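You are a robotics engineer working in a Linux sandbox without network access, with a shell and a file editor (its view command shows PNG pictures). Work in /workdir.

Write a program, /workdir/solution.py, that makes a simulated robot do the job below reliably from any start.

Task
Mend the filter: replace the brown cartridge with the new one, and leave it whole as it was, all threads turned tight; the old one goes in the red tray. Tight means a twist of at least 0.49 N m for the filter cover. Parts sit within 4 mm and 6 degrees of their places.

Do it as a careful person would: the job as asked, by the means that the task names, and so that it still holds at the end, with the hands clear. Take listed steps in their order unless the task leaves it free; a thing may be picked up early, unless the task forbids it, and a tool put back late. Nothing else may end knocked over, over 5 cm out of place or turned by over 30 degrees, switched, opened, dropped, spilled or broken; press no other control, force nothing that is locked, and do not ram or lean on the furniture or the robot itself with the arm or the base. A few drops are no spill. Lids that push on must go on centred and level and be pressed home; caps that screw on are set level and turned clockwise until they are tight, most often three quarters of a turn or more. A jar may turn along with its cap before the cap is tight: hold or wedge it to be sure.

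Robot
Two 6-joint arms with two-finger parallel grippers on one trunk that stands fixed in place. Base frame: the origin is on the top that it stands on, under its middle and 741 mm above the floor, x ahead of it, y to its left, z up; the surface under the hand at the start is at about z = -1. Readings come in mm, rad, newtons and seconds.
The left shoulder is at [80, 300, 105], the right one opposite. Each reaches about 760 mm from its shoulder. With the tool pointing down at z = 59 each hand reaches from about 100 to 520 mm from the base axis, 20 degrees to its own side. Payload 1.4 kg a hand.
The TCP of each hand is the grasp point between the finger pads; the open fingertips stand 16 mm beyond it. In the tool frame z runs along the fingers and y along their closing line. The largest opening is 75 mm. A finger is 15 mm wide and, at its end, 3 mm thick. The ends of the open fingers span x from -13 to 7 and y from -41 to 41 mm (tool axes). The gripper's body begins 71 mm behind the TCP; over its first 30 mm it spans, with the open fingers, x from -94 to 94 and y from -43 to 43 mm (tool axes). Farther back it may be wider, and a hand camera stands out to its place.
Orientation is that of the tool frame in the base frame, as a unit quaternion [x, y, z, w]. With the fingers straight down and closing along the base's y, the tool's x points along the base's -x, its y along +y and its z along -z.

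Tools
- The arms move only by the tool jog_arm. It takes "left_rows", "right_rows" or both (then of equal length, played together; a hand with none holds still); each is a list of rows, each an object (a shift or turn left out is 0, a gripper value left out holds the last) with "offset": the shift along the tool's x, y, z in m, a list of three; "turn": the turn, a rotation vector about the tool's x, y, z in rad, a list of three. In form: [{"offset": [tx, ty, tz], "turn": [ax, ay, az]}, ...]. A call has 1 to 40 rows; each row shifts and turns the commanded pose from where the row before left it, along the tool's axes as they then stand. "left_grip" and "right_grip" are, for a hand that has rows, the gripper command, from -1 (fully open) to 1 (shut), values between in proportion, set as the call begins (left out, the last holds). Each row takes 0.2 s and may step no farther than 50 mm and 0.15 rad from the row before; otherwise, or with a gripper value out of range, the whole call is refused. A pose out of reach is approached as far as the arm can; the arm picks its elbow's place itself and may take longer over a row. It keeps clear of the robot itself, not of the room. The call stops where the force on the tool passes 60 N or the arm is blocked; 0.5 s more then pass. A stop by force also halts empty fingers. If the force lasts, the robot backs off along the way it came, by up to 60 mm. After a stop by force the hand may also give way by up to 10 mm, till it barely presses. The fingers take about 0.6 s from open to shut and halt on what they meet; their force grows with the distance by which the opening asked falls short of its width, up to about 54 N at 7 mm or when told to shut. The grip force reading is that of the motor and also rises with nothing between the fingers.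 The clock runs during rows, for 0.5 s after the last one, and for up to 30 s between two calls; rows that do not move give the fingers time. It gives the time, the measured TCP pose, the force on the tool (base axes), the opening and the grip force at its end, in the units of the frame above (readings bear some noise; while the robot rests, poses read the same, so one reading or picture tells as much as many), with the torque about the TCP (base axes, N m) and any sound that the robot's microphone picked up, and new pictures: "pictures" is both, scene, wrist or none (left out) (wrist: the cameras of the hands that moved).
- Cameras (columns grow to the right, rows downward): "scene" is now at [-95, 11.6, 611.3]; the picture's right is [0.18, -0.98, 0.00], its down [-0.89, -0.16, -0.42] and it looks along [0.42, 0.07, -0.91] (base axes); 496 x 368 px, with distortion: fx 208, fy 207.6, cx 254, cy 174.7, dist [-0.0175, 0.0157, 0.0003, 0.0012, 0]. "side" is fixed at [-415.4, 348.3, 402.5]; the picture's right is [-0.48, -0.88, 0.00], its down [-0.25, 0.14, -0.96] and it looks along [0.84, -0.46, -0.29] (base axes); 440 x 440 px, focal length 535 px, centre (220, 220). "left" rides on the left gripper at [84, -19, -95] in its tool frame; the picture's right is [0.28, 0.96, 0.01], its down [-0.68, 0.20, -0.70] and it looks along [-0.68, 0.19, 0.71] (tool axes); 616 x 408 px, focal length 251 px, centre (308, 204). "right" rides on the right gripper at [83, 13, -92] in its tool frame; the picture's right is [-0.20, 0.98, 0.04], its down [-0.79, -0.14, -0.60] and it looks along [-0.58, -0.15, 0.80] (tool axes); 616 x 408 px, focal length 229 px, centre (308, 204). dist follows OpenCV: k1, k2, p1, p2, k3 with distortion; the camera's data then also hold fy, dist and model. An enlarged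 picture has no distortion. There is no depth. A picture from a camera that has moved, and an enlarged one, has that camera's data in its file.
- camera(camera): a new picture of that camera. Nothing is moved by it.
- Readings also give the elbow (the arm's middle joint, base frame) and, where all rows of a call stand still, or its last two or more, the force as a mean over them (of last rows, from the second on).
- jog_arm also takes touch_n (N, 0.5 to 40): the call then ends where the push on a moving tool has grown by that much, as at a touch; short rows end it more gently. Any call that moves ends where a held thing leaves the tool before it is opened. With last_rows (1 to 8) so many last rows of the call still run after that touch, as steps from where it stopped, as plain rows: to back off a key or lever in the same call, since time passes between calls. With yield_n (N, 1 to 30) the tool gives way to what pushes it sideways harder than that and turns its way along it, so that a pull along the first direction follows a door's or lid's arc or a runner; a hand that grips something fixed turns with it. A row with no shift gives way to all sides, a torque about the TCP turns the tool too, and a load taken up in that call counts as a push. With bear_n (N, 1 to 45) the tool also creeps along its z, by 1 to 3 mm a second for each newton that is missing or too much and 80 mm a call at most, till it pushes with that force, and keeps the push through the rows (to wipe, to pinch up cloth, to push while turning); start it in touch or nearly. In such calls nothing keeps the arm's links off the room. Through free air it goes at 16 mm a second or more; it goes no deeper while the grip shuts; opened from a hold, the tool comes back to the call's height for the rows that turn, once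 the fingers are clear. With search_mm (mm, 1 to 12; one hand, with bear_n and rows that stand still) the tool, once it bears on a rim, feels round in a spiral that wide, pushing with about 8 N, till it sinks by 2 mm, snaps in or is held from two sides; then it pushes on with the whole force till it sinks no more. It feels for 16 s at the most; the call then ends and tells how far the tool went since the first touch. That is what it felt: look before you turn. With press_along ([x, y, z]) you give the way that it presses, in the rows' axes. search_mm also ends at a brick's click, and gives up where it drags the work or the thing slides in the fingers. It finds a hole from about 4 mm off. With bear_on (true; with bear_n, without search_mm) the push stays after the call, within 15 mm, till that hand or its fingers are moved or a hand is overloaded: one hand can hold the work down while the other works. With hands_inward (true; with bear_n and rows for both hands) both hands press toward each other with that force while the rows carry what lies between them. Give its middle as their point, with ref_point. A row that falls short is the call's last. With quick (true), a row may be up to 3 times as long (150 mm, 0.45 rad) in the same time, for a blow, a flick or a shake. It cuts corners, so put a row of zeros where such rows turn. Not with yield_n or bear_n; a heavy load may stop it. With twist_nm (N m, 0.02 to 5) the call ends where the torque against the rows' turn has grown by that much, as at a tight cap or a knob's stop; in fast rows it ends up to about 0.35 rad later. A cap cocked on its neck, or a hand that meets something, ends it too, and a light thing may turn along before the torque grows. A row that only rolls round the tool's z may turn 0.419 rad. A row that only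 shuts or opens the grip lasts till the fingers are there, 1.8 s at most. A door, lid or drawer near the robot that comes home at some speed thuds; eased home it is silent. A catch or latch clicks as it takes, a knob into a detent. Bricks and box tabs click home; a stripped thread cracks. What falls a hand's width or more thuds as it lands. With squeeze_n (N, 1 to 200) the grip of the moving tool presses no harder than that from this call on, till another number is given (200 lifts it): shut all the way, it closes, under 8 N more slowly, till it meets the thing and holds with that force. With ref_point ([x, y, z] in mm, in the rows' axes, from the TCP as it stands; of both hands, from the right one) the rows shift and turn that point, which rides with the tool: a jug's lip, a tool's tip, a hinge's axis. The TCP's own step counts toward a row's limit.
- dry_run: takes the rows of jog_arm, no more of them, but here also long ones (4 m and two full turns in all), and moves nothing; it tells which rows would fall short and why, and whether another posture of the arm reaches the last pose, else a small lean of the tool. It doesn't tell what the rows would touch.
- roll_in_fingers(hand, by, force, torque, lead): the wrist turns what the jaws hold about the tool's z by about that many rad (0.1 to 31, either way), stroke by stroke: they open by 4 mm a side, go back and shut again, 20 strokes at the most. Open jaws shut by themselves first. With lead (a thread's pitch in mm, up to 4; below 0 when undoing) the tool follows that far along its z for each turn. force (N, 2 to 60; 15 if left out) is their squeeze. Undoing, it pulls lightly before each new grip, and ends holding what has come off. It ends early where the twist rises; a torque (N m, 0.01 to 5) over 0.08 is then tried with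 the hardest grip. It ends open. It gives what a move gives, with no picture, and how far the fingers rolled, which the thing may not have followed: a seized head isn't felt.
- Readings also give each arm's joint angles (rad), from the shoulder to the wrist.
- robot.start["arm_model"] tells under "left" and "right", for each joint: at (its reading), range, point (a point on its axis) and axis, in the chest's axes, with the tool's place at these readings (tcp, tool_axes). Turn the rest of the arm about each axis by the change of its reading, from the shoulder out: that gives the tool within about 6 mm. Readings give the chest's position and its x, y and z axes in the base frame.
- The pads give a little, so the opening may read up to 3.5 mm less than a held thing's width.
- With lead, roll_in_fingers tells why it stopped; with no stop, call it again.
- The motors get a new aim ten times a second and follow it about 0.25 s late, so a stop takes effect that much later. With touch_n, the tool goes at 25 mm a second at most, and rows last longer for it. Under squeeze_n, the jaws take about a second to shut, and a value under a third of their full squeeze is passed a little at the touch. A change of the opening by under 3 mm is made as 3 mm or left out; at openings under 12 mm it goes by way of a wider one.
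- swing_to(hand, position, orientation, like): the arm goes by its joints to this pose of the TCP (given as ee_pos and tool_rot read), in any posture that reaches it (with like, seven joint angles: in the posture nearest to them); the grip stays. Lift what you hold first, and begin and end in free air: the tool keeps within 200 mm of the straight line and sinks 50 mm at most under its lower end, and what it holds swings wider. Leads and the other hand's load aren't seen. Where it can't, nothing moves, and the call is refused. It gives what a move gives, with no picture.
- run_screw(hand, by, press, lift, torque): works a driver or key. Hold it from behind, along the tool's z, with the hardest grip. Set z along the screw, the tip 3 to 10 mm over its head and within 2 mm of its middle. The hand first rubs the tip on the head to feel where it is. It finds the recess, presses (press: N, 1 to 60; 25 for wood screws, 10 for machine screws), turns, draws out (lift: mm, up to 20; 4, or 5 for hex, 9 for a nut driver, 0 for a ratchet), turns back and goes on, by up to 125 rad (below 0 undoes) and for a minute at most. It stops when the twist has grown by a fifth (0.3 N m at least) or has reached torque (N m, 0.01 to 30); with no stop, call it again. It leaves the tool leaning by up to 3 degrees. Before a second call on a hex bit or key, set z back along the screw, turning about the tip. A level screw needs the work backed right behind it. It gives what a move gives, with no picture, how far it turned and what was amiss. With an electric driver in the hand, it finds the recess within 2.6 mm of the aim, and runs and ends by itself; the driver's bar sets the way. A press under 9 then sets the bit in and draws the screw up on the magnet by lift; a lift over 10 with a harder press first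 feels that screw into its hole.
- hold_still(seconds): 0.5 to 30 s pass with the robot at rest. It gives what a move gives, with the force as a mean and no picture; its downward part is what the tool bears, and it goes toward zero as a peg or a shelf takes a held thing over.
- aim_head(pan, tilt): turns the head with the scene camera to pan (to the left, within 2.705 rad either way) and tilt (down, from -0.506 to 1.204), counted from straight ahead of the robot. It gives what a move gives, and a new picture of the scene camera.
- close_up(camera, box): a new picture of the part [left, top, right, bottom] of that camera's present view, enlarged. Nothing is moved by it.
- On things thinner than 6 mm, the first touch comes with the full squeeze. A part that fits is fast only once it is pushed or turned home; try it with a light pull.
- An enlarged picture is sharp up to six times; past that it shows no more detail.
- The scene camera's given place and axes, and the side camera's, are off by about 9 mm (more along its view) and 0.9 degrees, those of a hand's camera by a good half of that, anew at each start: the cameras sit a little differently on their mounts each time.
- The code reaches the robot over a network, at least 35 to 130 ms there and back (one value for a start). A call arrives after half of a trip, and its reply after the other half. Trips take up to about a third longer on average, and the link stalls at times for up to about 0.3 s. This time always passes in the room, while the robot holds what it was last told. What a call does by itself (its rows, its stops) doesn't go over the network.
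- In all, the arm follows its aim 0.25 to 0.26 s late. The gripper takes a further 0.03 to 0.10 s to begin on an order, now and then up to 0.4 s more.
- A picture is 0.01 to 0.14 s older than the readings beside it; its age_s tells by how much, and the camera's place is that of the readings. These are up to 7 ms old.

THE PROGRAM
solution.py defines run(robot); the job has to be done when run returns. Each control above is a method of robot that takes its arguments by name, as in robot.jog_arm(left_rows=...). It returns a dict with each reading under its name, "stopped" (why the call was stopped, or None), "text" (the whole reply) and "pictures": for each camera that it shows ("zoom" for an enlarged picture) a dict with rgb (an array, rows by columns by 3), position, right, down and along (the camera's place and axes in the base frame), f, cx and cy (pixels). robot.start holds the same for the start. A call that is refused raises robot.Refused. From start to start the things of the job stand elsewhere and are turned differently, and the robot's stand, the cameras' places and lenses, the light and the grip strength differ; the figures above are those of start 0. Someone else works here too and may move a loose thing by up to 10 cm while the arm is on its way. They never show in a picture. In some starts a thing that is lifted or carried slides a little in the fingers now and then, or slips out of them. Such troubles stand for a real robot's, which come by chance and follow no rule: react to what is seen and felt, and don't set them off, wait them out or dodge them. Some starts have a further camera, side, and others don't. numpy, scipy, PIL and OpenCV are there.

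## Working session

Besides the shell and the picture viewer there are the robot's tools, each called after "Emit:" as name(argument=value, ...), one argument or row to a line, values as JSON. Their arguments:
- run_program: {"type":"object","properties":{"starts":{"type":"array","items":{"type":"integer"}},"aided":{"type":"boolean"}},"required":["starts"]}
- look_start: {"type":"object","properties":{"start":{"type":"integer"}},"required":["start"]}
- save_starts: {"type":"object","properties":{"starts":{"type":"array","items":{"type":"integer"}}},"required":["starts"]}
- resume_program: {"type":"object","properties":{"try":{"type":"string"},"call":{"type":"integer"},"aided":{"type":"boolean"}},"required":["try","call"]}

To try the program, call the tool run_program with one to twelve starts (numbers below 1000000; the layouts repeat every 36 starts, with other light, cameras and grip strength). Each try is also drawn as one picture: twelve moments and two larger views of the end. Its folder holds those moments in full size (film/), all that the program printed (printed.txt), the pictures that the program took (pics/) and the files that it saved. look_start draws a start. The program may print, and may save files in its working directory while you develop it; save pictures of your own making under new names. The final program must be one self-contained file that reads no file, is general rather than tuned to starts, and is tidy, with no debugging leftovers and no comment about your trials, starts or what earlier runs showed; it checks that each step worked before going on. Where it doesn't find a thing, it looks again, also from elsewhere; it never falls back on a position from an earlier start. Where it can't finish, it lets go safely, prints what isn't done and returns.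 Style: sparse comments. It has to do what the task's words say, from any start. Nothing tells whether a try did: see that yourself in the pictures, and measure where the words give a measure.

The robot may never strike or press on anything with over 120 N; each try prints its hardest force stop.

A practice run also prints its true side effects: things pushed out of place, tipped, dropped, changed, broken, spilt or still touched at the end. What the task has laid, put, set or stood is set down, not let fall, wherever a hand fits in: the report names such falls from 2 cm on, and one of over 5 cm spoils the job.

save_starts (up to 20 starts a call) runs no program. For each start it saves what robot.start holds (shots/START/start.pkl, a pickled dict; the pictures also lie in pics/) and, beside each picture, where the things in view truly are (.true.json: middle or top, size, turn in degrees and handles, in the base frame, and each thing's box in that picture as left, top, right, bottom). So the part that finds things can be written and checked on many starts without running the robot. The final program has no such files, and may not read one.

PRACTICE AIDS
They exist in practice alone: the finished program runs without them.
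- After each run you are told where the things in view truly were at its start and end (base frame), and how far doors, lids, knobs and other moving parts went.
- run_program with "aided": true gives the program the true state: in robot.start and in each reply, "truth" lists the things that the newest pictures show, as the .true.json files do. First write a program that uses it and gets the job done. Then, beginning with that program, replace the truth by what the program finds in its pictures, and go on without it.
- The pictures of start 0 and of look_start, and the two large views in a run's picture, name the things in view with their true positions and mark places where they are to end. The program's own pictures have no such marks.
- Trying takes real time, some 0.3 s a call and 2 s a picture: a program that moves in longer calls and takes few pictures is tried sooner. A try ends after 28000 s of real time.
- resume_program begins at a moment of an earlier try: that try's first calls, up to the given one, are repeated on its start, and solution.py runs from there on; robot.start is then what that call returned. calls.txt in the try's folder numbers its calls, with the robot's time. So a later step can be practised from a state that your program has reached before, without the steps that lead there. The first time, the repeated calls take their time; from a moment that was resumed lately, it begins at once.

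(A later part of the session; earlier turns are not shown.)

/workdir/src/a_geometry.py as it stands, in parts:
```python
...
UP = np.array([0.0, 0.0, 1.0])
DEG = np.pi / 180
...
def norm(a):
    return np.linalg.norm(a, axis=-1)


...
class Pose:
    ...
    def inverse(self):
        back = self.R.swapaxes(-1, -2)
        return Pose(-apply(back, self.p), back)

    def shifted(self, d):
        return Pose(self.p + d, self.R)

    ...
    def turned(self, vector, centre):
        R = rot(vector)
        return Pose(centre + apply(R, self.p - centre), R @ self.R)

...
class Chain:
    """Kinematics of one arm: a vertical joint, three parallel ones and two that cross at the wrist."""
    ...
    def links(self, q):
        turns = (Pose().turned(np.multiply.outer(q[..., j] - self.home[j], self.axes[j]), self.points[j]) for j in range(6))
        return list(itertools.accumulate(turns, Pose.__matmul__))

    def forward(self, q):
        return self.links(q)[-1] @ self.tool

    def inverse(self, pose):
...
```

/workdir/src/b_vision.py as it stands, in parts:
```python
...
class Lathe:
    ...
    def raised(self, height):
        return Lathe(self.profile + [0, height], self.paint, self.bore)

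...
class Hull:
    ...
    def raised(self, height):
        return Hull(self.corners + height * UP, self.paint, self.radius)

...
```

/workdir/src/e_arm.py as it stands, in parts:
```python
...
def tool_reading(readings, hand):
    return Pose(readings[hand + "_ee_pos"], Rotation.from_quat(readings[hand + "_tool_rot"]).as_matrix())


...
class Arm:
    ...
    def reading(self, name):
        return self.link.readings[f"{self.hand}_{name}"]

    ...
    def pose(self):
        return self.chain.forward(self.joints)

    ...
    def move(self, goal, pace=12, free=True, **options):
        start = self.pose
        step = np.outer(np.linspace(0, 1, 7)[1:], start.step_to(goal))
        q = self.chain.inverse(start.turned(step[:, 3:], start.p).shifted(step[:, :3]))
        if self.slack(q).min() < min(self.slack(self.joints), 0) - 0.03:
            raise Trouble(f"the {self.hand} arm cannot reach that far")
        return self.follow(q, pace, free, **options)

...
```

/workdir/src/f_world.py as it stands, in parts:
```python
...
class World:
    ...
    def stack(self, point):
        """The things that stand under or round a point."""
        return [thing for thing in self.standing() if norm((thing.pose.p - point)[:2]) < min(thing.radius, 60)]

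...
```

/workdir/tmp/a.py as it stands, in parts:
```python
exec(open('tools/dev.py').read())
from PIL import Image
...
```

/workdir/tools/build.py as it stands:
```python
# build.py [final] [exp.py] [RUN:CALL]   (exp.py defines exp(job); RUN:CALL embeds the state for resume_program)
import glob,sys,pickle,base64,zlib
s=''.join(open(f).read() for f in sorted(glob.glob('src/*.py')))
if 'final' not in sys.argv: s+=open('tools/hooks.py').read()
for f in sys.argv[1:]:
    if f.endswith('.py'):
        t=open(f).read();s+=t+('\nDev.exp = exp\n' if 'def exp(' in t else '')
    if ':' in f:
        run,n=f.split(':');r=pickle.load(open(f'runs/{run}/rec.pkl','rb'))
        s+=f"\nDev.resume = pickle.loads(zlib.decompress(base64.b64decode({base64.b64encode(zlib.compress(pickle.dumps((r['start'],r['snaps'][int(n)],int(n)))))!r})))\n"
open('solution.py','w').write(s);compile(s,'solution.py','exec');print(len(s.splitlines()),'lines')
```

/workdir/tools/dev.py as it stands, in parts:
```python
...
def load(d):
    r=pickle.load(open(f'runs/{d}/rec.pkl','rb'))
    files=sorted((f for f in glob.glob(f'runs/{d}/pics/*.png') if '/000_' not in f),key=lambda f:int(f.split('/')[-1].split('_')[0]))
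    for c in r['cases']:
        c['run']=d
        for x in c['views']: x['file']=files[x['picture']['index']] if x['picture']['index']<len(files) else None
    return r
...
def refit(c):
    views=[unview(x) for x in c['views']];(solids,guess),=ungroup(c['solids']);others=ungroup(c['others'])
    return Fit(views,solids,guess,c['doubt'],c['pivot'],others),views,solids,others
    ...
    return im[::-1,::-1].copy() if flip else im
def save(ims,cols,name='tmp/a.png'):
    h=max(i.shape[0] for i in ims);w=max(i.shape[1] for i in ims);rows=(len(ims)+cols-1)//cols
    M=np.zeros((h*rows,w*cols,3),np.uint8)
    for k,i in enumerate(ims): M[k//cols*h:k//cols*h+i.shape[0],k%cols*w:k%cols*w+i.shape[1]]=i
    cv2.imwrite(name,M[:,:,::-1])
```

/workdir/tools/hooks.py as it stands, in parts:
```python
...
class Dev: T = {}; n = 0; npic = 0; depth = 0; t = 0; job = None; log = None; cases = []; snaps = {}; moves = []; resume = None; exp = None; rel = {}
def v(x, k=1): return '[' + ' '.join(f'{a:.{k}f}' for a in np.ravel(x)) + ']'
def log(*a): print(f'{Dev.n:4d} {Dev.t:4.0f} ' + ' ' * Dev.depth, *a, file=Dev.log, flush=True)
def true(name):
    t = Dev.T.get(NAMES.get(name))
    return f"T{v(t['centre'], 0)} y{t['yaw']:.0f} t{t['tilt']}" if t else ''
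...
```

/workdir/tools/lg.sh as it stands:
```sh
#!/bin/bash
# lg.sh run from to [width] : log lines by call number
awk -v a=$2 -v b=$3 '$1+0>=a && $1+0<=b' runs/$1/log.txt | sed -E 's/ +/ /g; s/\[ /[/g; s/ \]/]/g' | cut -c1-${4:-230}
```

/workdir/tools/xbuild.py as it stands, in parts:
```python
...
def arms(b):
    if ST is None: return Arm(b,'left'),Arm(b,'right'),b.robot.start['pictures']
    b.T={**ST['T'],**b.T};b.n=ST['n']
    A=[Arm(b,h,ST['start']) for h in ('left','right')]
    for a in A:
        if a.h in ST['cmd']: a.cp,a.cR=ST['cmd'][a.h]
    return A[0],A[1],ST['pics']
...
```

```bash
cd /workdir; for s in 1 2 3 4 5 7 8 10; do echo == $s; grep -E "TROUBLE|MOVED|TEXT" runs/012_start$s/log.txt | sed -E 's/ +/ /g' | cut -c1-150 | head -7; done; n=$(grep -m1 "grasp .* guide plug" runs/012_start3/log.txt | awk '{print $1}'); tools/lg.sh 012_start3 $n $((n+14)) | grep -v match
```

```text
== 1
 211 394 !! MOVED yellow guide plug [331 110 146] -> [335 116 147] tilt 3
 214 397 !! MOVED yellow guide plug [331 110 146] -> [333 114 146] tilt 1
 215 400 !! MOVED yellow guide plug [333 114 146] -> [332 110 146] tilt 0
 216 401 !! MOVED brown cartridge [334 109 80] -> [331 105 94] tilt 1
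 217 403 !! MOVED brown cartridge [331 105 94] -> [329 103 109] tilt 1
 218 410 !! MOVED brown cartridge [329 103 109] -> [356 -39 65] tilt 20
 220 412 !! MOVED brown cartridge [356 -39 65] -> [377 -42 65] tilt 26
== 2
 210 393 !! MOVED brown cartridge [354 5 76] -> [350 1 90] tilt 1
 211 395 !! MOVED brown cartridge [350 1 90] -> [347 -2 106] tilt 1
 212 401 !! MOVED brown cartridge [347 -2 106] -> [229 -32 59] tilt 9
 214 404 !! MOVED brown cartridge [229 -32 59] -> [217 -15 60] tilt 16
 214 404 TEXT ["right hand out of reach, approached as far as the arm can: row 10 (row 10: the arm would meet the robot's body; short by 5.0 mm and 0.
 214 404 TROUBLE the right arm was stopped: out of reach
 216 406 !! MOVED brown cartridge [217 -15 60] -> [213 -16 61] tilt 18
== 3
 198 388 !! MOVED filter cover [417 379 76] -> [420 377 74] tilt 0
 215 407 !! MOVED brown cartridge [287 -55 75] -> [283 -50 92] tilt 1
 216 408 !! MOVED brown cartridge [283 -50 92] -> [284 -49 108] tilt 0
 217 413 !! MOVED brown cartridge [284 -49 108] -> [188 -29 55] tilt 0
 219 416 !! MOVED brown cartridge [188 -29 55] -> [184 -39 55] tilt 0
 223 428 !! MOVED brown cartridge [184 -44 55] -> [180 -49 55] tilt 0
 224 432 !! MOVED brown cartridge [180 -49 55] -> [177 -46 57] tilt 4
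== 4
 203 392 !! MOVED yellow guide plug [348 -48 144] -> [351 -45 145] tilt 1
 362 611 TEXT ['stopped in row 7 (right hand): the torque grew by the amount asked; the commanded pose is now the measured one']
 471 854 TEXT ['stopped in row 17 (right hand): the torque grew by the amount asked; the commanded pose is now the measured one']
 496 901 TEXT ['stopped in row 13 (left hand): the torque grew by the amount asked; the commanded pose is now the measured one']
 515 929 TROUBLE the left hand did not get hold of the cover
 532 952 TROUBLE the cover does not come up
 545 969 TROUBLE the left hand did not get hold of the cover
== 5
 195 382 !! MOVED filter cover [457 283 78] -> [460 281 76] tilt 0
 378 625 TEXT ['stopped in row 13 (right hand): the torque grew by the amount asked; the commanded pose is now the measured one']
 403 674 TEXT ['stopped in row 18 (left hand): the torque grew by the amount asked; the commanded pose is now the measured one']
 428 722 TEXT ['stopped in row 20 (right hand): the torque grew by the amount asked; the commanded pose is now the measured one']
 488 864 TEXT ['stopped in row 15 (left hand): the torque grew by the amount asked; the commanded pose is now the measured one']
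 523 938 TEXT ['stopped in row 18 (left hand): the torque grew by the amount asked; the commanded pose is now the measured one']
 542 964 TROUBLE the cover does not come up
== 7
 190 376 !! MOVED filter cover [352 342 79] -> [357 340 77] tilt 0
 206 394 !! MOVED brown cartridge [347 -67 79] -> [343 -69 95] tilt 1
 207 396 !! MOVED brown cartridge [343 -69 95] -> [344 -70 114] tilt 1
 208 401 !! MOVED brown cartridge [344 -70 114] -> [431 -229 59] tilt 0
 210 406 !! MOVED brown cartridge [431 -229 59] -> [430 -238 60] tilt 4
 211 409 !! MOVED brown cartridge [430 -238 60] -> [428 -243 60] tilt 3
 215 421 !! MOVED brown cartridge [428 -249 59] -> [422 -251 59] tilt 2
== 8
 342 560 !! MOVED filter cover [340 8 116] -> [337 7 101] tilt 0
 502 878 TEXT ['stopped in row 13 (left hand): the torque grew by the amount asked; the commanded pose is now the measured one']
 531 920 TROUBLE the cover does not come up
 550 944 TROUBLE the cover does not come up
 569 968 TROUBLE the cover does not come up
 587 991 TROUBLE the cover does not come up
== 10
 342 519 TROUBLE the old cartridge is nowhere to be seen
 386 537 TROUBLE the old cartridge is nowhere to be seen
 430 556 TROUBLE the old cartridge is nowhere to be seen
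 474 574 TROUBLE the old cartridge is nowhere to be seen
 205 392 take guide plug
 205 392 grasp left guide plug
 206 396 follow> l[266 -36 223] az-52 ln35 e[0.4 -0.0 -0.0]0.5 F[-2 6 -6] Tz-0.07 w48 
 208 398 follow> l[285 -52 172] az-53 ln35 e[2.2 -0.9 0.5]0.6 F[-1 -1 3] Tz0.08 w48 
 210 400 follow> l[283 -52 160] az-53 ln35 e[0.4 -1.2 0.6]0.3 F[1 -2 3] Tz-0.03 w48 
 211 401 follow> l[284 -51 158] az-52 ln35 e[0.9 0.1 -1.2]0.3 F[2 -3 3] Tz0.07 w48 
 212 402 follow> l[282 -52 158] az-53 ln35 e[-1.0 -0.7 -1.3]0.3 F[-0 1 -1] Tz-0.08 w48 
 213 403 follow> l[284 -50 158] az-52 ln35 e[1.0 1.0 -1.2]0.5 F[-2 0 -3] Tz-0.08 w48 
 214 405 fingers> l 0 -> 16.6 force 27.0 at[284.5 -48.3 158.7] 
 214 405 draw_up left
 215 407 !! MOVED brown cartridge [287 -55 75] -> [283 -50 92] tilt 1
 215 407 follow> l[282 -44 175] az-51 ln33 e[-2.4 4.3 -2.2]1.0 F[-3 6 -5] Tz0.0 w17 B[283 -49 155] T[283 -49 158] y-98 t1 
 216 408 !! MOVED brown cartridge [283 -50 92] -> [284 -49 108] tilt 0
 216 408 follow> l[282 -44 192] az-51 ln33 e[-2.8 4.7 -2.1]1.1 F[-4 7 -7] Tz0.01 w17 B[282 -49 173] T[284 -48 175] y-98 t1 
 216 408 draw_up> True 
 216 408 put left
 217 413 !! MOVED brown cartridge [284 -49 108] -> [188 -29 55] tilt 0
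 217 413 follow> l[178 -17 135] az-49 ln55 e[28.9 -62.0 77.3]21.8 F[2 1 18] Tz-0.09 w17 B[182 -28 119] T[187 -26 128] y-91 t18 
 217 413 line_up left
 219 416 !! MOVED brown cartridge [188 -29 55] -> [184 -39 55] tilt 0
 219 416 follow> l[170 -23 131] az-49 ln63 e[24.4 -68.0 88.3]24.4 F[2 4 26] Tz-0.06 w17 B[177 -34 118] T[182 -35 130] y-92 t23 
```

```bash
cd /workdir && tools/lg.sh 012_start2 208 210; cat > tmp/e1.py <<'E'

def rel():
    p,c=Dev.T['yellow guide plug'],Dev.T['brown cartridge'];log('   REL',true('guide plug'),true('old cartridge'),p['foot_top_z'],c['foot_top_z'])
def exp(job):
    w=job.world;a=w.arms[1];s=a.pose
    def go(p,**k): a.move(p,pace=8,free=False,**k);rel()
    def test():
        go(s.raised(16));up=Dev.T['brown cartridge']['centre'][2]>80;log('CARTRIDGE CAME' if up else 'FREE');return up
    rel();test();go(s.raised(1))
    side=s.R[:,1];fwd=np.cross(side,UP)
    for d in (6,-6,12,-12):
        go(s.raised(1).shifted(d*side));go(s.raised(1))
        if not test(): break
        go(s.raised(1))
    else:
        for d in (6,12,18):
            go(s.raised(2).turned(d*DEG*fwd,s.p-25*UP));go(s.raised(2))
            if not test(): break
            go(s.raised(1))
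    for z in (6,3,1,-2,-6,-12,-20,-30):
        log('press',z);go(s.raised(z))
        if z<2 and test(): break
E
python3 tools/build.py tmp/e1.py 012_start2:209
```

```text
 208 389 follow> r[360 3 158] az45 ln35 e[-1.6 0.0 -0.9]0.5 F[-0 -1 -4] Tz-0.01 w48 
 209 392 fingers> r 0 -> 16.8 force 28.9 at[360.0 3.7 158.4] 
 209 392 draw_up right
 210 393 !! MOVED brown cartridge [354 5 76] -> [350 1 90] tilt 1
 210 393 follow> r[357 1 172] az45 ln34 e[-3.1 -2.9 -4.0]1.0 F[-4 -5 -6] Tz0.01 w17 B[361 3 153] T[352 2 157] y-86 t1 
1652 lines
```

Emit:
resume_program(
  try="012_start2",
  call=209,
  aided=true,
)

```text
start 2: the program ran to its end; ended at 408 s after 13 calls; force stops 0; side effects: wr guide is still touched; picture: runs/013_start2/film.png
truly, at the start (base frame, mm): cartridge middle [387.0, -233.0, 56.0], turned 43.0 degrees; yellow guide plug middle [353.0, 6.0, 142.0], turned -86.0 degrees; filter cover middle [353.0, 6.0, 105.0], turned -86.0 degrees; brown cartridge middle [353.0, 6.0, 76.0], turned -86.0 degrees; scrap top [397.0, 287.0, -3.0], turned -113.0 degrees; red tray middle [397.0, 287.0, 11.0], turned -113.0 degrees; leaflet middle [582.0, -39.0, 126.0], turned -90.0 degrees
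truly, at the end (base frame, mm): cartridge middle [387.0, -233.0, 56.0], turned 43.0 degrees; yellow guide plug middle [349.0, 2.0, 152.0], turned -86.0 degrees; filter cover middle [143.0, 94.0, 74.0], turned 134.0 degrees; brown cartridge middle [349.0, 2.0, 84.0], turned -87.0 degrees; scrap top [397.0, 287.0, -3.0], turned -113.0 degrees; leaflet middle [582.0, -39.0, 126.0], turned -90.0 degrees; red tray middle [397.0, 287.0, 11.0], turned -113.0 degrees
```

```bash
cd /workdir; tools/lg.sh 013_start2 0 999 170
```

```text
 210 392 REL T[355 6 142] y-86 t0 T[354 5 76] y-86 t0 [128.0, 156.0] [13.0, 139.0]
 212 394 !! MOVED brown cartridge [354 5 76] -> [351 2 87] tilt 0
 212 394 follow> r[357 2 170] az45 ln35 e[-3.2 -2.0 -4.4]0.6 F[-3 -4 -6] Tz-0.01 w17 B[361 4 151] T[352 3 154] y-86 t1 
 212 394 REL T[352 3 154] y-86 t1 T[351 2 87] y-86 t0 [140.0, 167.0] [25.0, 150.0]
 212 394 CARTRIDGE CAME
 213 396 !! MOVED brown cartridge [351 2 87] -> [353 5 76] tilt 0
 213 396 follow> r[359 3 158] az45 ln35 e[-1.1 -0.5 -1.6]0.3 F[2 1 4] Tz0.04 w17 B[363 6 138] T[354 5 142] y-86 t0 
 213 396 REL T[354 5 142] y-86 t0 T[353 5 76] y-86 t0 [128.0, 156.0] [13.0, 139.0]
 214 397 follow> r[356 7 158] az43 ln35 e[0.1 -0.9 -0.8]1.0 F[-1 -5 -4] Tz0.08 w17 B[361 9 139] T[351 8 142] y-86 t1 
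 214 397 REL T[351 8 142] y-86 t1 T[351 7 76] y-86 t1 [128.0, 156.0] [13.0, 139.0]
 215 398 follow> r[359 4 158] az45 ln35 e[-0.8 -0.2 -0.9]0.2 F[-4 -2 -4] Tz-0.09 w17 B[364 6 139] T[353 7 142] y-86 t0 
 215 398 REL T[353 7 142] y-86 t0 T[352 6 76] y-86 t0 [129.0, 156.0] [14.0, 139.0]
 216 400 follow> r[358 1 171] az45 ln35 e[-2.3 -2.6 -3.5]0.6 F[-4 -3 -3] Tz-0.08 w17 B[362 3 151] T[351 5 155] y-86 t0 
 216 400 REL T[351 5 155] y-86 t0 T[353 6 76] y-86 t1 [141.0, 168.0] [13.0, 139.0]
 216 400 FREE
 216 400 press 6
 217 401 follow> r[359 3 161] az45 ln35 e[-1.1 -1.0 -3.4]0.3 F[1 2 4] Tz-0.03 w17 B[363 5 142] T[352 6 145] y-86 t0 
 217 401 REL T[352 6 145] y-86 t0 T[353 6 76] y-88 t0 [131.0, 159.0] [13.0, 138.0]
 217 401 press 3
 218 402 follow> r[360 5 162] az45 ln35 e[0.3 0.6 0.4]0.3 F[2 2 4] Tz-0.04 w17 B[365 7 142] T[354 8 146] y-86 t1 
 218 402 REL T[354 8 146] y-86 t1 T[353 6 76] y-88 t0 [132.0, 160.0] [13.0, 138.0]
 218 402 press 1
 219 403 follow> r[361 6 161] az45 ln36 e[1.3 1.8 1.9]0.5 F[1 3 8] Tz-0.05 w17 B[366 8 142] T[355 9 146] y-86 t1 
 219 403 REL T[355 9 146] y-86 t1 T[354 7 76] y-88 t1 [131.0, 160.0] [13.0, 139.0]
 220 404 follow> r[360 3 174] az45 ln35 e[-0.5 -1.0 -0.5]0.1 F[-3 -3 -4] Tz-0.07 w17 B[364 5 155] T[353 6 158] y-86 t0 
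 220 404 REL T[353 6 158] y-86 t0 T[353 6 76] y-88 t0 [144.0, 172.0] [13.0, 138.0]
 220 404 FREE
 220 404 press -2
 221 406 follow> r[361 5 160] az45 ln36 e[1.0 1.5 3.4]0.7 F[3 2 6] Tz0.03 w17 B[366 8 140] T[356 8 144] y-86 t1 
 221 406 REL T[356 8 144] y-86 t1 T[354 7 76] y-87 t0 [130.0, 158.0] [13.0, 139.0]
 222 408 !! MOVED brown cartridge [354 7 76] -> [349 2 84] tilt 2
 222 408 follow> r[356 -1 168] az45 ln34 e[-4.0 -5.1 -5.7]1.2 F[-6 -4 -6] Tz-0.08 w17 B[360 1 149] T[349 2 152] y-86 t1 
 222 408 REL T[349 2 152] y-86 t1 T[349 2 84] y-87 t2 [138.0, 167.0] [20.0, 148.0]
 222 408 CARTRIDGE CAME
 222 408 END | cover T[143 94 74] y134 t0 | guide plug T[349 2 152] y-86 t1 | old cartridge T[349 2 84] y-87 t2 | new cartridge T[387 -233 56] y43 t0 | red tray T[397 287
```

```bash
cd /workdir && cat > tmp/e1.py <<'E'

def rel():
    p,c=Dev.T['yellow guide plug'],Dev.T['brown cartridge'];a=Dev.job.world.arms[1];log('   REL',true('guide plug'),true('old cartridge'),p['foot_top_z'],c['foot_top_z'],v(a.pose.p),a.reading('ft_force'),a.width)
def exp(job):
    w=job.world;a=w.arms[1];s=a.pose;disc=w.plug.pose(10*UP)
    def go(p,**k): a.move(p,pace=8,free=False,**k);rel()
    side=s.R[:,1];fwd=np.cross(side,UP)
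    for d in (12,-12,8,-8,15):
        log('PEEL',d)
        t=s.turned(d*DEG*fwd,disc-np.sign(d)*22*side)
        go(t);go(t.raised(10));go(s.raised(25));up=Dev.T['brown cartridge']['centre'][2]>80;log('CARTRIDGE CAME' if up else 'FREE')
        go(s.raised(12))
        for z in (0,-5,-10,-16,-24)[::1 if d==12 else 2]:
            log('press',z);go(s.raised(z))
        go(s)
E
python3 tools/build.py tmp/e1.py 012_start2:209
```

```text
1645 lines
```

Emit:
resume_program(
  try="012_start2",
  call=209,
  aided=true,
)

```text
start 2: the program ran to its end; ended at 467 s after 44 calls; force stops 0; side effects: wr guide is still touched; picture: runs/014_start2/film.png
truly, at the start (base frame, mm): cartridge middle [387.0, -233.0, 56.0], turned 43.0 degrees; yellow guide plug middle [353.0, 6.0, 142.0], turned -86.0 degrees; filter cover middle [353.0, 6.0, 105.0], turned -86.0 degrees; brown cartridge middle [353.0, 6.0, 76.0], turned -86.0 degrees; scrap top [397.0, 287.0, -3.0], turned -113.0 degrees; red tray middle [397.0, 287.0, 11.0], turned -113.0 degrees; leaflet middle [582.0, -39.0, 126.0], turned -90.0 degrees
truly, at the end (base frame, mm): cartridge middle [387.0, -233.0, 56.0], turned 43.0 degrees; yellow guide plug middle [352.0, 4.0, 146.0], turned -86.0 degrees; filter cover middle [143.0, 94.0, 74.0], turned 134.0 degrees; brown cartridge middle [352.0, 5.0, 76.0], turned -84.0 degrees; scrap top [397.0, 287.0, -3.0], turned -113.0 degrees; leaflet middle [582.0, -39.0, 126.0], turned -90.0 degrees; red tray middle [397.0, 287.0, 11.0], turned -113.0 degrees
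```

```bash
cd /workdir; tools/lg.sh 014_start2 0 999 150 | grep -v -E "follow|MOVED"
```

```text
 210 392 PEEL 12
 212 395 REL T[352 5 148] y-86 t12 T[352 7 76] y-86 t0 [126.0, 169.0] [13.0, 138.0] [361.3 -0.9 162.5] [-5.1, -3.0, -3.7] 16.8
 213 397 REL T[353 5 160] y-86 t12 T[352 7 76] y-86 t0 [138.0, 182.0] [13.0, 138.0] [361.8 -0.6 174.5] [-4.4, -3.2, -3.8] 16.8
 214 399 REL T[353 5 171] y-86 t0 T[352 7 76] y-86 t0 [157.0, 184.0] [13.0, 138.0] [358.1 2.9 186.3] [-2.9, -5.2, -5.1] 16.8
 214 399 FREE
 215 401 REL T[353 6 154] y-86 t0 T[352 7 76] y-86 t0 [140.0, 168.0] [13.0, 138.0] [358.5 3.0 169.4] [0.9, 1.9, 3.3] 16.8
 215 401 press 0
 216 402 REL T[354 7 142] y-86 t0 T[352 7 76] y-86 t0 [128.0, 156.0] [13.0, 138.0] [360.0 3.8 157.5] [0.8, 1.4, 5.3] 16.8
 216 402 press -5
 217 404 REL T[354 8 142] y-86 t1 T[353 7 76] y-87 t0 [128.0, 156.0] [13.0, 138.0] [360.5 4.6 157.8] [1.7, 3.2, 7.2] 16.8
 217 404 press -10
 218 405 REL T[354 8 142] y-86 t1 T[353 7 76] y-87 t0 [128.0, 156.0] [13.0, 138.0] [360.7 4.6 157.3] [1.7, 1.5, 10.4] 16.8
 218 405 press -16
 219 406 REL T[355 8 142] y-86 t1 T[353 7 76] y-87 t0 [128.0, 156.0] [13.0, 138.0] [360.5 4.6 157.1] [0.1, 1.5, 12.4] 16.8
 219 406 press -24
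 220 408 REL T[358 11 143] y-85 t1 T[355 9 77] y-86 t2 [129.0, 157.0] [13.0, 140.0] [363.8 7.6 157.0] [-0.8, 0.3, 11.9] 16.8
 221 410 REL T[352 5 144] y-85 t5 T[352 5 76] y-86 t0 [127.0, 161.0] [13.0, 138.0] [359.0 2.9 159.3] [-4.1, -3.1, -4.7] 16.8
 221 410 PEEL -12
 222 413 REL T[350 5 150] y-87 t12 T[352 5 76] y-86 t0 [129.0, 172.0] [13.0, 138.0] [353.1 6.2 165.5] [-3.9, -6.2, -3.4] 16.8
 223 414 REL T[351 6 159] y-87 t13 T[352 5 76] y-86 t0 [137.0, 181.0] [13.0, 138.0] [355.4 5.4 174.4] [-5.0, -4.8, -4.2] 16.8
 224 417 REL T[351 5 170] y-85 t5 T[352 5 76] y-86 t0 [153.0, 187.0] [13.0, 138.0] [358.5 1.9 185.1] [-3.6, -3.9, -3.6] 16.8
 224 417 FREE
 225 418 REL T[352 5 152] y-85 t5 T[352 5 76] y-86 t0 [135.0, 169.0] [13.0, 138.0] [358.9 2.4 167.3] [-0.1, 1.2, 2.1] 16.8
 225 418 press 0
 226 420 REL T[353 7 144] y-85 t5 T[354 7 76] y-86 t0 [127.0, 161.0] [13.0, 138.0] [360.2 4.1 159.5] [2.0, 2.2, 6.8] 16.8
 226 420 press -10
 227 421 REL T[357 11 143] y-86 t2 T[355 8 77] y-86 t2 [128.0, 157.0] [13.0, 140.0] [363.6 7.9 157.2] [2.7, 1.5, 9.0] 16.8
 227 421 press -24
 228 422 REL T[357 10 142] y-86 t1 T[355 8 76] y-86 t1 [128.0, 156.0] [13.0, 139.0] [363.0 6.5 156.5] [-0.5, 0.2, 10.9] 16.8
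 229 424 REL T[353 6 143] y-86 t4 T[352 5 76] y-86 t0 [127.0, 160.0] [13.0, 138.0] [359.9 3.4 158.8] [-4.0, -3.2, -5.2] 16.8
 229 424 PEEL 8
 230 427 REL T[352 4 147] y-86 t9 T[353 4 76] y-86 t0 [128.0, 166.0] [13.0, 138.0] [360.3 0.0 162.3] [-4.9, -3.4, -4.1] 16.8
 231 428 REL T[352 5 160] y-86 t9 T[353 4 76] y-86 t0 [140.0, 179.0] [13.0, 138.0] [360.7 0.4 174.6] [-4.8, -4.0, -4.2] 16.8
 232 431 REL T[352 4 171] y-86 t4 T[353 4 76] y-86 t0 [155.0, 188.0] [13.0, 138.0] [358.4 2.6 186.5] [-3.8, -4.9, -4.9] 16.8
 232 431 FREE
 233 432 REL T[352 5 155] y-86 t5 T[353 4 76] y-86 t0 [138.0, 171.0] [13.0, 138.0] [358.0 3.7 169.8] [0.7, 1.1, 2.4] 16.8
 233 432 press 0
 234 434 REL T[355 7 144] y-86 t4 T[354 6 77] y-86 t2 [127.0, 160.0] [13.0, 140.0] [361.5 4.4 158.8] [0.2, 0.8, 4.3] 16.8
 234 434 press -10
 235 435 REL T[359 11 143] y-86 t2 T[356 8 77] y-86 t2 [128.0, 158.0] [13.0, 141.0] [364.6 8.9 157.5] [2.3, 2.3, 8.7] 16.8
 235 435 press -24
 236 436 REL T[358 11 143] y-86 t2 T[356 8 77] y-86 t2 [128.0, 157.0] [13.0, 140.0] [364.5 7.8 156.5] [-0.8, 0.6, 13.6] 16.4
 237 438 REL T[352 4 146] y-86 t6 T[352 5 76] y-86 t0 [128.0, 163.0] [13.0, 138.0] [358.7 2.4 161.1] [-4.1, -4.4, -3.9] 16.4
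 237 438 PEEL -8
 238 441 REL T[350 5 148] y-87 t10 T[352 5 76] y-86 t0 [129.0, 167.0] [13.0, 138.0] [354.2 5.8 163.3] [-3.3, -5.2, -4.1] 16.4
 239 442 REL T[350 7 158] y-86 t9 T[352 5 76] y-86 t0 [140.0, 177.0] [13.0, 138.0] [355.9 5.6 173.5] [-4.1, -3.0, -4.1] 16.4
 240 444 REL T[351 5 170] y-86 t5 T[352 5 76] y-86 t0 [153.0, 188.0] [13.0, 138.0] [358.4 2.9 185.4] [-4.9, -3.8, -4.3] 16.4
 240 444 FREE
 241 446 REL T[352 5 153] y-86 t6 T[352 5 76] y-86 t0 [135.0, 171.0] [13.0, 138.0] [359.3 2.6 168.1] [0.5, 1.4, 3.3] 16.4
 241 446 press 0
 242 447 REL T[355 8 144] y-86 t5 T[354 7 77] y-86 t2 [127.0, 161.0] [13.0, 141.0] [361.5 5.5 159.2] [1.2, 1.8, 3.9] 16.4
 242 447 press -10
 243 448 REL T[359 12 143] y-86 t3 T[357 9 77] y-85 t3 [127.0, 159.0] [13.0, 142.0] [365.3 9.0 157.8] [1.6, 3.4, 7.8] 16.4
 243 448 press -24
 244 450 REL T[359 12 143] y-86 t3 T[356 9 77] y-85 t3 [127.0, 158.0] [13.0, 141.0] [365.5 8.4 156.8] [-0.3, 0.2, 11.9] 16.4
 245 452 REL T[352 4 147] y-86 t6 T[352 5 76] y-85 t0 [129.0, 165.0] [13.0, 138.0] [358.2 3.3 162.0] [-4.0, -4.3, -4.2] 16.4
 245 452 PEEL 15
 246 455 REL T[352 4 153] y-86 t16 T[352 5 76] y-85 t0 [129.0, 177.0] [13.0, 138.0] [362.2 -1.7 167.1] [-5.3, -3.8, -4.4] 16.4
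 247 457 REL T[352 4 163] y-86 t16 T[352 5 76] y-85 t0 [139.0, 187.0] [13.0, 138.0] [362.4 -2.0 176.9] [-5.9, -2.8, -4.1] 16.4
 248 460 REL T[351 4 167] y-86 t7 T[352 5 76] y-85 t0 [149.0, 186.0] [13.0, 138.0] [357.8 2.9 182.6] [-2.6, -3.6, -4.8] 16.4
 248 460 FREE
 249 461 REL T[352 5 153] y-86 t7 T[352 5 76] y-85 t0 [135.0, 172.0] [13.0, 138.0] [359.3 3.5 168.3] [0.2, 0.6, 1.3] 16.4
 249 461 press 0
 250 463 REL T[357 10 144] y-86 t5 T[354 7 77] y-85 t2 [127.0, 161.0] [13.0, 141.0] [363.7 7.0 159.6] [3.0, 4.1, 4.3] 16.4
 250 463 press -10
 251 464 REL T[358 11 143] y-86 t4 T[355 8 77] y-85 t4 [127.0, 159.0] [12.0, 142.0] [364.3 8.4 158.5] [3.4, 3.9, 6.1] 16.4
 251 464 press -24
 252 465 REL T[359 12 143] y-86 t3 T[356 9 77] y-84 t3 [128.0, 158.0] [13.0, 141.0] [365.3 9.2 157.1] [0.2, 0.3, 10.9] 16.4
 253 467 REL T[352 4 146] y-86 t6 T[352 5 76] y-84 t0 [128.0, 164.0] [13.0, 138.0] [358.9 1.9 161.0] [-4.0, -3.4, -4.3] 16.4
 253 467 END | cover T[143 94 74] y134 t0 | guide plug T[352 4 146] y-86 t6 | old cartridge T[352 5 76] y-84 t0 | new cartridge T[387 -233 56] y43 t0 
```

```bash
cd /workdir
cat > tmp/f1.py <<'E'
exec(open('tools/dev.py').read())
def gtorque(ch,q):
    # rough gravity torque: point masses at elbow, wrist pitch, hand
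    def h(q):
        L=ch.links(q);return np.stack([L[1](ch.points[2])[...,2],L[2](ch.points[3])[...,2],(L[5]@ch.tool)(np.array([-35.,0,-100]))[...,2],(L[5]@ch.tool).p[...,2]],-1)
    return (h(q+1e-4*np.eye(6))-h(q))/1e-4/1000   # 6x4 in m
rows=[]
for d in sorted(glob.glob('runs/012_*')):
    r=load(d[5:])
    for hand in ('left','right'):
        ch=Chain(r['start'],hand)
        for m in r['moves']:
            if m['hand']==hand and m['free'] and m['load'] is None and np.abs(m['miss']).max()<3*DEG:
                rows.append((d[9:]+hand[0],(m['meas']-m['cmd'])/DEG,m['drag'],gtorque(ch,m['meas'])@[12,8,9,0],m['miss']/DEG,m['meas'],m['n']))
pickle.dump(rows,open('tmp/f1.pkl','wb'))
K=np.array([r[0] for r in rows]);E,D,G,M=(np.array([r[i] for r in rows]) for i in (1,2,3,4))
print(len(rows),'miss rms',M.std(0))
im=np.full((900,1500,3),255,np.uint8)
for j in range(6):
    x0,y0=j%3*500,j//3*450
    cv2.line(im,(x0,y0+225),(x0+490,y0+225),(0,0,0));cv2.putText(im,f'J{j+1} tau {G[:,j].min():.1f}..{G[:,j].max():.1f}',(x0+5,y0+20),0,0.6,(0,0,0))
    for k in (-2,-1,1,2): cv2.line(im,(x0,y0+225+70*k),(x0+490,y0+225+70*k),(200,200,200))
    x=G[:,j] if j else np.arange(len(G))
    for e,d,g in zip(E[:,j],D[:,j],(x-x.min())/np.ptp(x)):
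        cv2.circle(im,(int(x0+10+470*g),int(y0+225-70*e)),2,(255,0,0) if d>0.9 else (0,0,255) if d<-0.9 else (0,170,0),-1)
cv2.imwrite('tmp/a.png',im[:,:,::-1])
E
python3 tmp/f1.py
```

```text
1036 miss rms [0.4  0.42 0.43 0.49 0.37 0.35]
```

View /workdir/tmp/a.png

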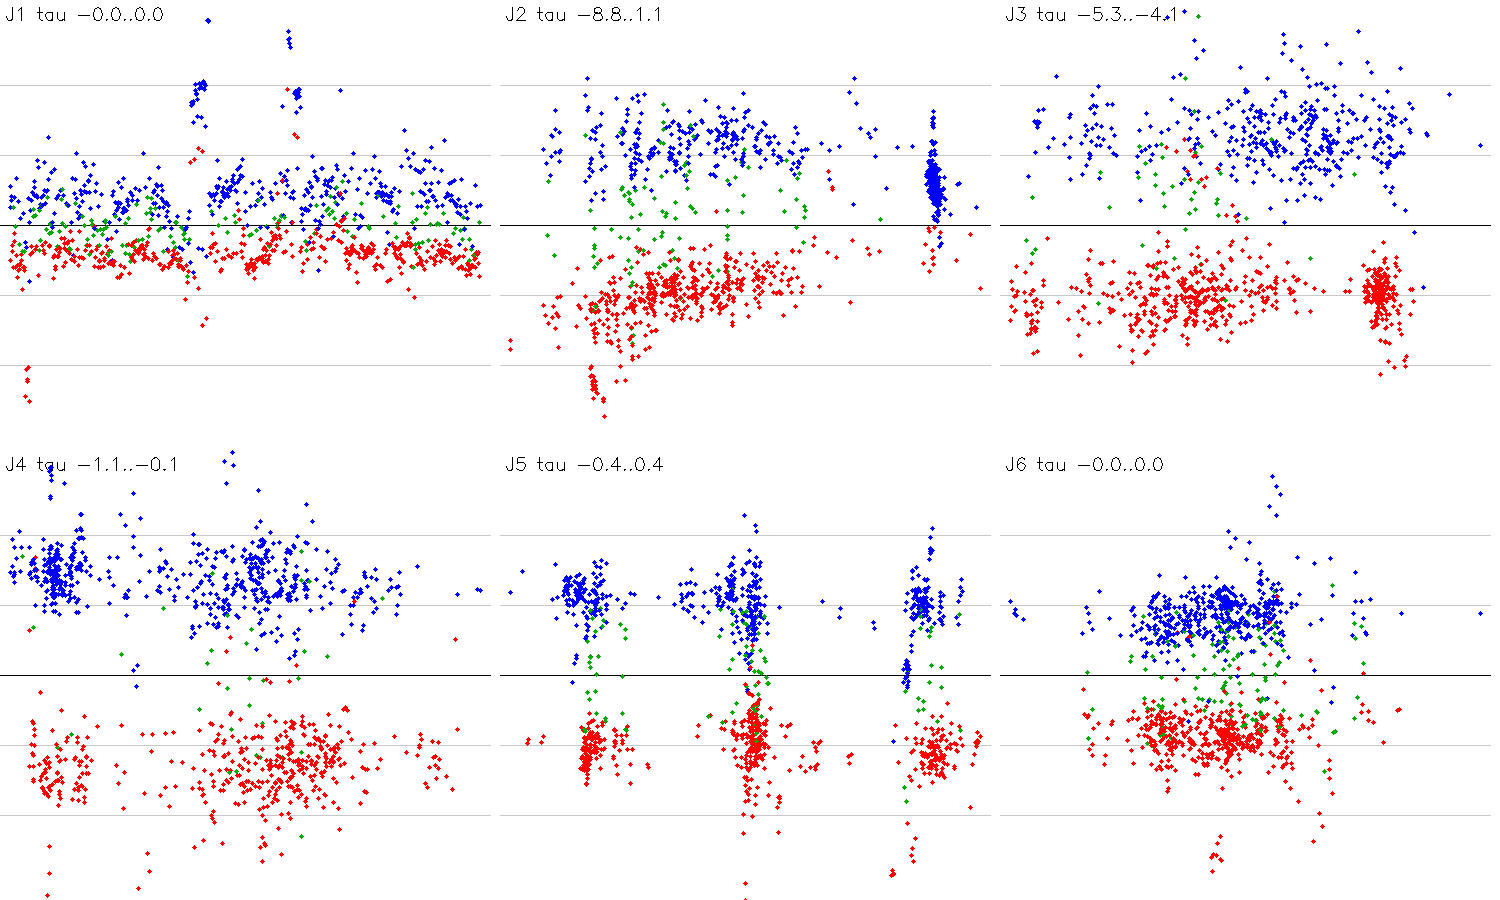

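```bash
cd /workdir && cat > tmp/f2.py <<'E'
exec(open('tools/dev.py').read())
rows=pickle.load(open('tmp/f1.pkl','rb'))
K=np.array([r[0] for r in rows]);E,D,G,M,Q,N=(np.array([r[i] for r in rows]) for i in (1,2,3,4,5,6))
mad=lambda x:1.48*np.median(np.abs(x))
print('miss robust',[round(mad(M[:,j]),2) for j in range(6)])
def rob(X,y):
    w=np.ones(len(y))
    for _ in range(8): c=np.linalg.solve((X.T*w)@X+1e-2*np.eye(X.shape[1]),X.T@(w*y));w=1/(1+((y-X@c)/0.4)**2)
    return c,y-X@c
for j in range(6):
    ok=np.abs(D[:,j])>0.99
    X=np.c_[np.ones(len(E)),D[:,j],D[:,j]*np.abs(G[:,j]),G[:,j]]
    c,r=rob(X[ok],E[ok,j]);res=E[:,j]-X@c;rr=[];cs=[];rep=[]
    for k in np.unique(K):
        m=ok&(K==k);cc,r2=rob(X[m,:2],res[m]);rr+=list(r2);cs.append(cc)
        idx=np.where(m)[0]
        for a in idx:
            for b in idx[idx>a]:
                if np.abs(Q[a]-Q[b]).max()<0.04 and D[a,j]==D[b,j]: rep.append(E[a,j]-E[b,j])
    print(j+1,c,'global',round(mad(r),2),'per arm',round(mad(np.array(rr)),2),'spread of bias,fric',np.std(cs,0),'repeat',round(mad(np.array(rep))/1.41,2))
r=load('012_start5');ch=Chain(r['start'],'left')
d=np.array([ch.inverse(tool_reading(c[2],'left'))-np.delete(c[2]['left_joint angles'],2) for c in r['calls'] if 'left_ee_pos' in c[2]])/DEG
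print(d.mean(0),d.std(0));print(d[20:32])
E
python3 tmp/f2.py
```

```text
miss robust [np.float64(0.22), np.float64(0.38), np.float64(0.38), np.float64(0.39), np.float64(0.3), np.float64(0.26)]
1 [ 0.01 -0.43  0.    0.  ] global 0.22 per arm 0.19 spread of bias,fric [0.11 0.08] repeat 0.21
2 [ 0.18 -0.45 -0.12  0.02] global 0.3 per arm 0.27 spread of bias,fric [0.09 0.09] repeat 0.21
3 [ 0.25 -0.39 -0.16  0.03] global 0.35 per arm 0.3 spread of bias,fric [0.14 0.08] repeat 0.28
4 [-0.01 -1.12 -0.32 -0.04] global 0.36 per arm 0.3 spread of bias,fric [0.12 0.12] repeat 0.26
5 [ 0.   -0.98 -0.31 -0.17] global 0.27 per arm 0.22 spread of bias,fric [0.11 0.11] repeat 0.23
6 [-0.02 -0.85 -1.68  2.74] global 0.27 per arm 0.24 spread of bias,fric [0.08 0.09] repeat 0.24
[-0.06  0.01 -0.    0.   -0.03 -0.02] [0.07 0.06 0.07 0.08 0.1  0.07]
[[-0.02 -0.01  0.04  0.04  0.1   0.03]
 [-0.16  0.05 -0.08  0.02 -0.1  -0.03]
 [ 0.05 -0.09  0.06 -0.07  0.11  0.01]
 [ 0.05  0.14 -0.12  0.2   0.02  0.14]
 [ 0.02 -0.08  0.05 -0.07 -0.02 -0.06]
 [-0.02  0.07 -0.24  0.18  0.03  0.13]
 [ 0.03  0.03 -0.02  0.01  0.04 -0.03]
 [-0.15  0.07 -0.09  0.03 -0.27 -0.17]
 [-0.15  0.07 -0.09  0.03 -0.27 -0.06]
 [-0.15  0.07 -0.09  0.03 -0.27 -0.06]
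 [-0.15  0.07 -0.09  0.03 -0.27 -0.06]
 [-0.15 -0.02  0.03 -0.09 -0.26 -0.05]]
```

```bash
cd /workdir && cat > tmp/f3.py <<'E'
exec(open('tools/dev.py').read())
X=[];Y=[];F=[];KK=[]
for d in sorted(glob.glob('runs/012_*')):
    r=load(d[5:])
    for hand in ('left','right'):
        ch=Chain(r['start'],hand);prev=None
        for m in r['moves']:
            if m['hand']!=hand: continue
            q=m['meas']
            if m['free'] and not m['load'] and abs(m['drag'][1])>0.99 and np.abs(m['miss']).max()<1.5*DEG:
                F.append((norm((ch.links(q)[3](ch.points[4])-ch.points[0])[:2]),m['drag'][1],(m['cmd']-q)[1]/DEG,q[1]))
            if m['load'] and m['truth']['tilt']<4 and np.abs(m['miss']).max()<1.5*DEG:
                T=ch.forward(q);c=np.array(m['truth']['centre'])
                if prev and norm(T.p-prev[0].p)<40 and m['n']-prev[3]<5:
                    loc=prev[0].inverse()(prev[1]);J=((ch.forward(q+1e-4*np.eye(6))(loc)-T(loc))/1e-4).T
                    X.append(J*(m['drag']-prev[2])*DEG);Y.append(c-T(loc));KK+= [d[9:]+hand[0]]*3
                prev=(T,c,m['drag'],m['n'])
            else: prev=None
X=np.vstack(X);Y=np.concatenate(Y);w=np.ones(len(Y))
for _ in range(6): c=np.linalg.solve((X.T*w)@X+np.eye(6),X.T@(w*Y));w=1/(1+((Y-X@c)/1.5)**2)
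print(len(Y),c,Y.std(),(Y-X@c).std(),np.sqrt(np.diag(np.linalg.inv(X.T@X))))
F=np.array(F);A=np.c_[np.ones(len(F)),F[:,1],F[:,1]*F[:,0]/1000];c=np.linalg.lstsq(A,F[:,2])[0];print(c,(F[:,2]-A@c).std())
A=np.c_[np.ones(len(F)),F[:,1],F[:,1]*F[:,3]];c=np.linalg.lstsq(A,F[:,2])[0];print(c,(F[:,2]-A@c).std(),F[:,3].min(),F[:,3].max())
E
python3 tmp/f3.py; n=$(grep "put " runs/012_start8/log.txt | tail -1| awk '{print $1}'); grep -E " put | screw_down" runs/012_start8/log.txt;  tools/lg.sh 012_start8 322 352 190
```

```text
933 [-0.2  -0.03 -0.03 -0.07 -0.16 -0.11] 0.9563830922634678 0.5755900948188323 [0.01 0.01 0.01 0.01 0.02 0.05]
[-0.07  0.14  2.95] 0.32992682318829775
[-0.08  1.04  0.81] 0.33223091437372726 -0.8094958087920082 0.5067888984196949
 179  347   put left
 204  385   put right
 230  418   put left
 257  451   put left
 291  489   put right
 319  528   put left
 361  586   put left
 389  618  screw_down 
 322 534 match> filter scene ok q0.95 L1016 d[-0.4 -0.1 0.4][-0.0 0.2 -0.1] at[340.0 11.1 10.7] y91 t0.2 
 322 534 match> cover scene ok q0.70 L678 d[-4.1 -2.2 -1.1][0.0 -0.4 0.1] at[332.7 8.6 253.5] y-45 t0.2 T[330 4 255] y135 t0 
 323 536 follow> l[341 16 313] az-45 ln49 e[0.9 -2.5 -5.7]1.2 F[3 -6 3] Tz0.11 w16 B[340 10 234] T[338 5 235] y135 t1 
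 324 537 follow> l[341 17 314] az-46 ln49 e[0.4 -1.3 -4.7]0.8 F[2 -3 3] Tz0.07 w16 B[340 11 235] T[338 6 236] y135 t1 
 325 538 follow> l[341 18 320] az-45 ln50 e[1.0 -0.2 1.5]0.5 F[1 -2 -4] Tz0.07 w16 B[342 11 241] T[339 5 242] y134 t0 
 326 539 follow> l[340 17 320] az-45 ln50 e[-0.6 -1.1 1.7]0.4 F[-0 1 -7] Tz-0.1 w16 B[340 10 241] T[339 5 243] y134 t0 
 327 539 match> cover left ok q0.74 L364 d[4.4 2.2 0.9][-0.2 0.4 -0.2] at[344.9 12.1 242.3] y-45 t0.3 T[339 5 243] y134 t0 
 328 539 match> filter scene ok q0.95 L1014 d[-0.4 -0.0 0.4][-0.0 0.2 -0.1] at[340.1 11.1 10.7] y91 t0.2 
 328 539 match> cover scene ok q0.71 L690 d[-3.5 -2.3 -1.4][-0.0 -0.4 0.1] at[341.4 9.7 241.0] y-45 t0.5 T[339 5 243] y134 t0 
 329 541 follow> l[341 19 320] az-45 ln50 e[1.4 0.5 0.2]0.5 F[-2 2 -7] Tz-0.1 w16 B[342 11 240] T[339 7 242] y135 t0 
 330 542 follow> l[339 18 320] az-45 ln50 e[-0.9 -0.3 1.0]0.2 F[-2 2 -8] Tz0.07 w16 B[340 11 241] T[339 8 243] y135 t0 
 331 542 follow> l[340 19 320] az-45 ln50 e[0.5 0.7 0.8]0.2 F[-3 2 -8] Tz0.07 w16 B[341 12 241] T[338 7 243] y135 t0 
 331 542 lower left
 332 545 follow> l[339 18 294] az-45 ln49 e[-0.8 -0.6 -5.6]0.9 F[4 -2 2] Tz-0.02 w16 B[339 11 214] T[337 8 216] y135 t1 
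 333 546 follow> l[340 19 299] az-45 ln50 e[0.8 0.6 -1.0]0.3 F[0 0 -5] Tz0.05 w16 B[341 12 219] T[338 8 220] y135 t1 
 334 548 follow> l[338 18 279] az-45 ln49 e[-1.4 -0.5 -1.4]0.4 F[4 -3 3] Tz0.03 w16 B[339 11 199] T[338 8 200] y135 t1 
 335 549 follow> l[341 19 280] az-45 ln50 e[1.2 1.0 -0.4]0.2 F[2 -4 2] Tz0.08 w16 B[342 12 200] T[339 8 201] y135 t1 
 336 550 follow> l[338 17 262] az-45 ln50 e[-1.1 -0.8 1.2]0.2 F[4 -4 3] Tz0.03 w16 B[339 10 182] T[339 8 183] y135 t1 
 337 552 follow> l[340 19 241] az-45 ln50 e[1.0 0.6 0.0]0.3 F[3 -5 2] Tz0.08 w16 B[342 11 161] T[340 7 162] y135 t0 
 338 554 follow> l[339 18 221] az-45 ln50 e[-0.2 -0.4 -0.1]0.1 F[4 -3 1] Tz0.0 w16 B[340 11 141] T[340 8 142] y135 t0 
 339 556 follow> l[339 18 201] az-45 ln50 e[-0.0 -0.0 -0.1]0.1 F[4 -5 2] Tz0.05 w16 B[341 11 122] T[340 8 123] y135 t0 
 340 558 follow> l[338 19 193] az-45 ln51 e[-1.0 0.4 6.1]0.9 F[3 -3 3] Tz-0.03 w16 B[340 11 114] T[340 8 116] y135 t1 
 340 558 lower> True 
 342 560 !! MOVED filter cover [340 8 116] -> [337 7 101] tilt 0
 342 560 fingers> l 48 -> 47.6 force 0.0 at[339.3 18.9 193.5] 
 343 562 follow> l[316 42 246] az-45 ln51 e[1.4 -1.1 -1.0]0.3 F[0 0 -3] Tz0.0 w48 
 344 562 match> cover left ok q0.79 L324 d[0.3 1.4 -8.9][-0.2 0.2 2.7] at[340.8 12.6 101.0] y-42 t0.2 T[337 7 101] y137 t0 
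 344 562 carry cover
 345 565 follow> l[300 302 301] az1 ln55 e[0.4 1.4 0.5]1.1 F[2 -1 2] Tz-0.05 w48 
 346 565 match> red tray scene ok q0.71 L438 d[0.0 0.0 0.1][0.1 0.0 0.1] at[353.9 211.4 7.6] y0 t1.9 T[355 210 8] y-91 t0 
 347 565 match> old cartridge scene ok q0.83 L396 d[0.3 0.2 -0.3][0.0 -0.0 0.0] at[359.4 206.3 54.9] y135 t0.3 T[359 202 57] y-44 t0 
 348 565 take cover
 348 565 grasp left cover
 349 568 follow> l[308 42 232] az-43 ln49 e[-2.5 0.9 -1.1]1.0 F[2 1 2] Tz-0.09 w48 
 350 568 match> cover left ok q0.89 L370 d[0.3 -1.2 -1.3][-0.0 -0.1 0.7] at[341.2 11.4 99.7] y-42 t0.2 T[337 7 101] y137 t0 
 351 570 follow> l[336 16 189] az-42 ln50 e[-0.7 -0.2 -1.0]0.3 F[-1 -1 3] Tz-0.03 w48 
 352 570 match> cover left ok q0.65 L278 d[0.9 2.5 0.3][0.1 0.0 0.0] at[342.1 13.9 99.9] y-42 t0.2 T[337 7 101] y137 t0 
```

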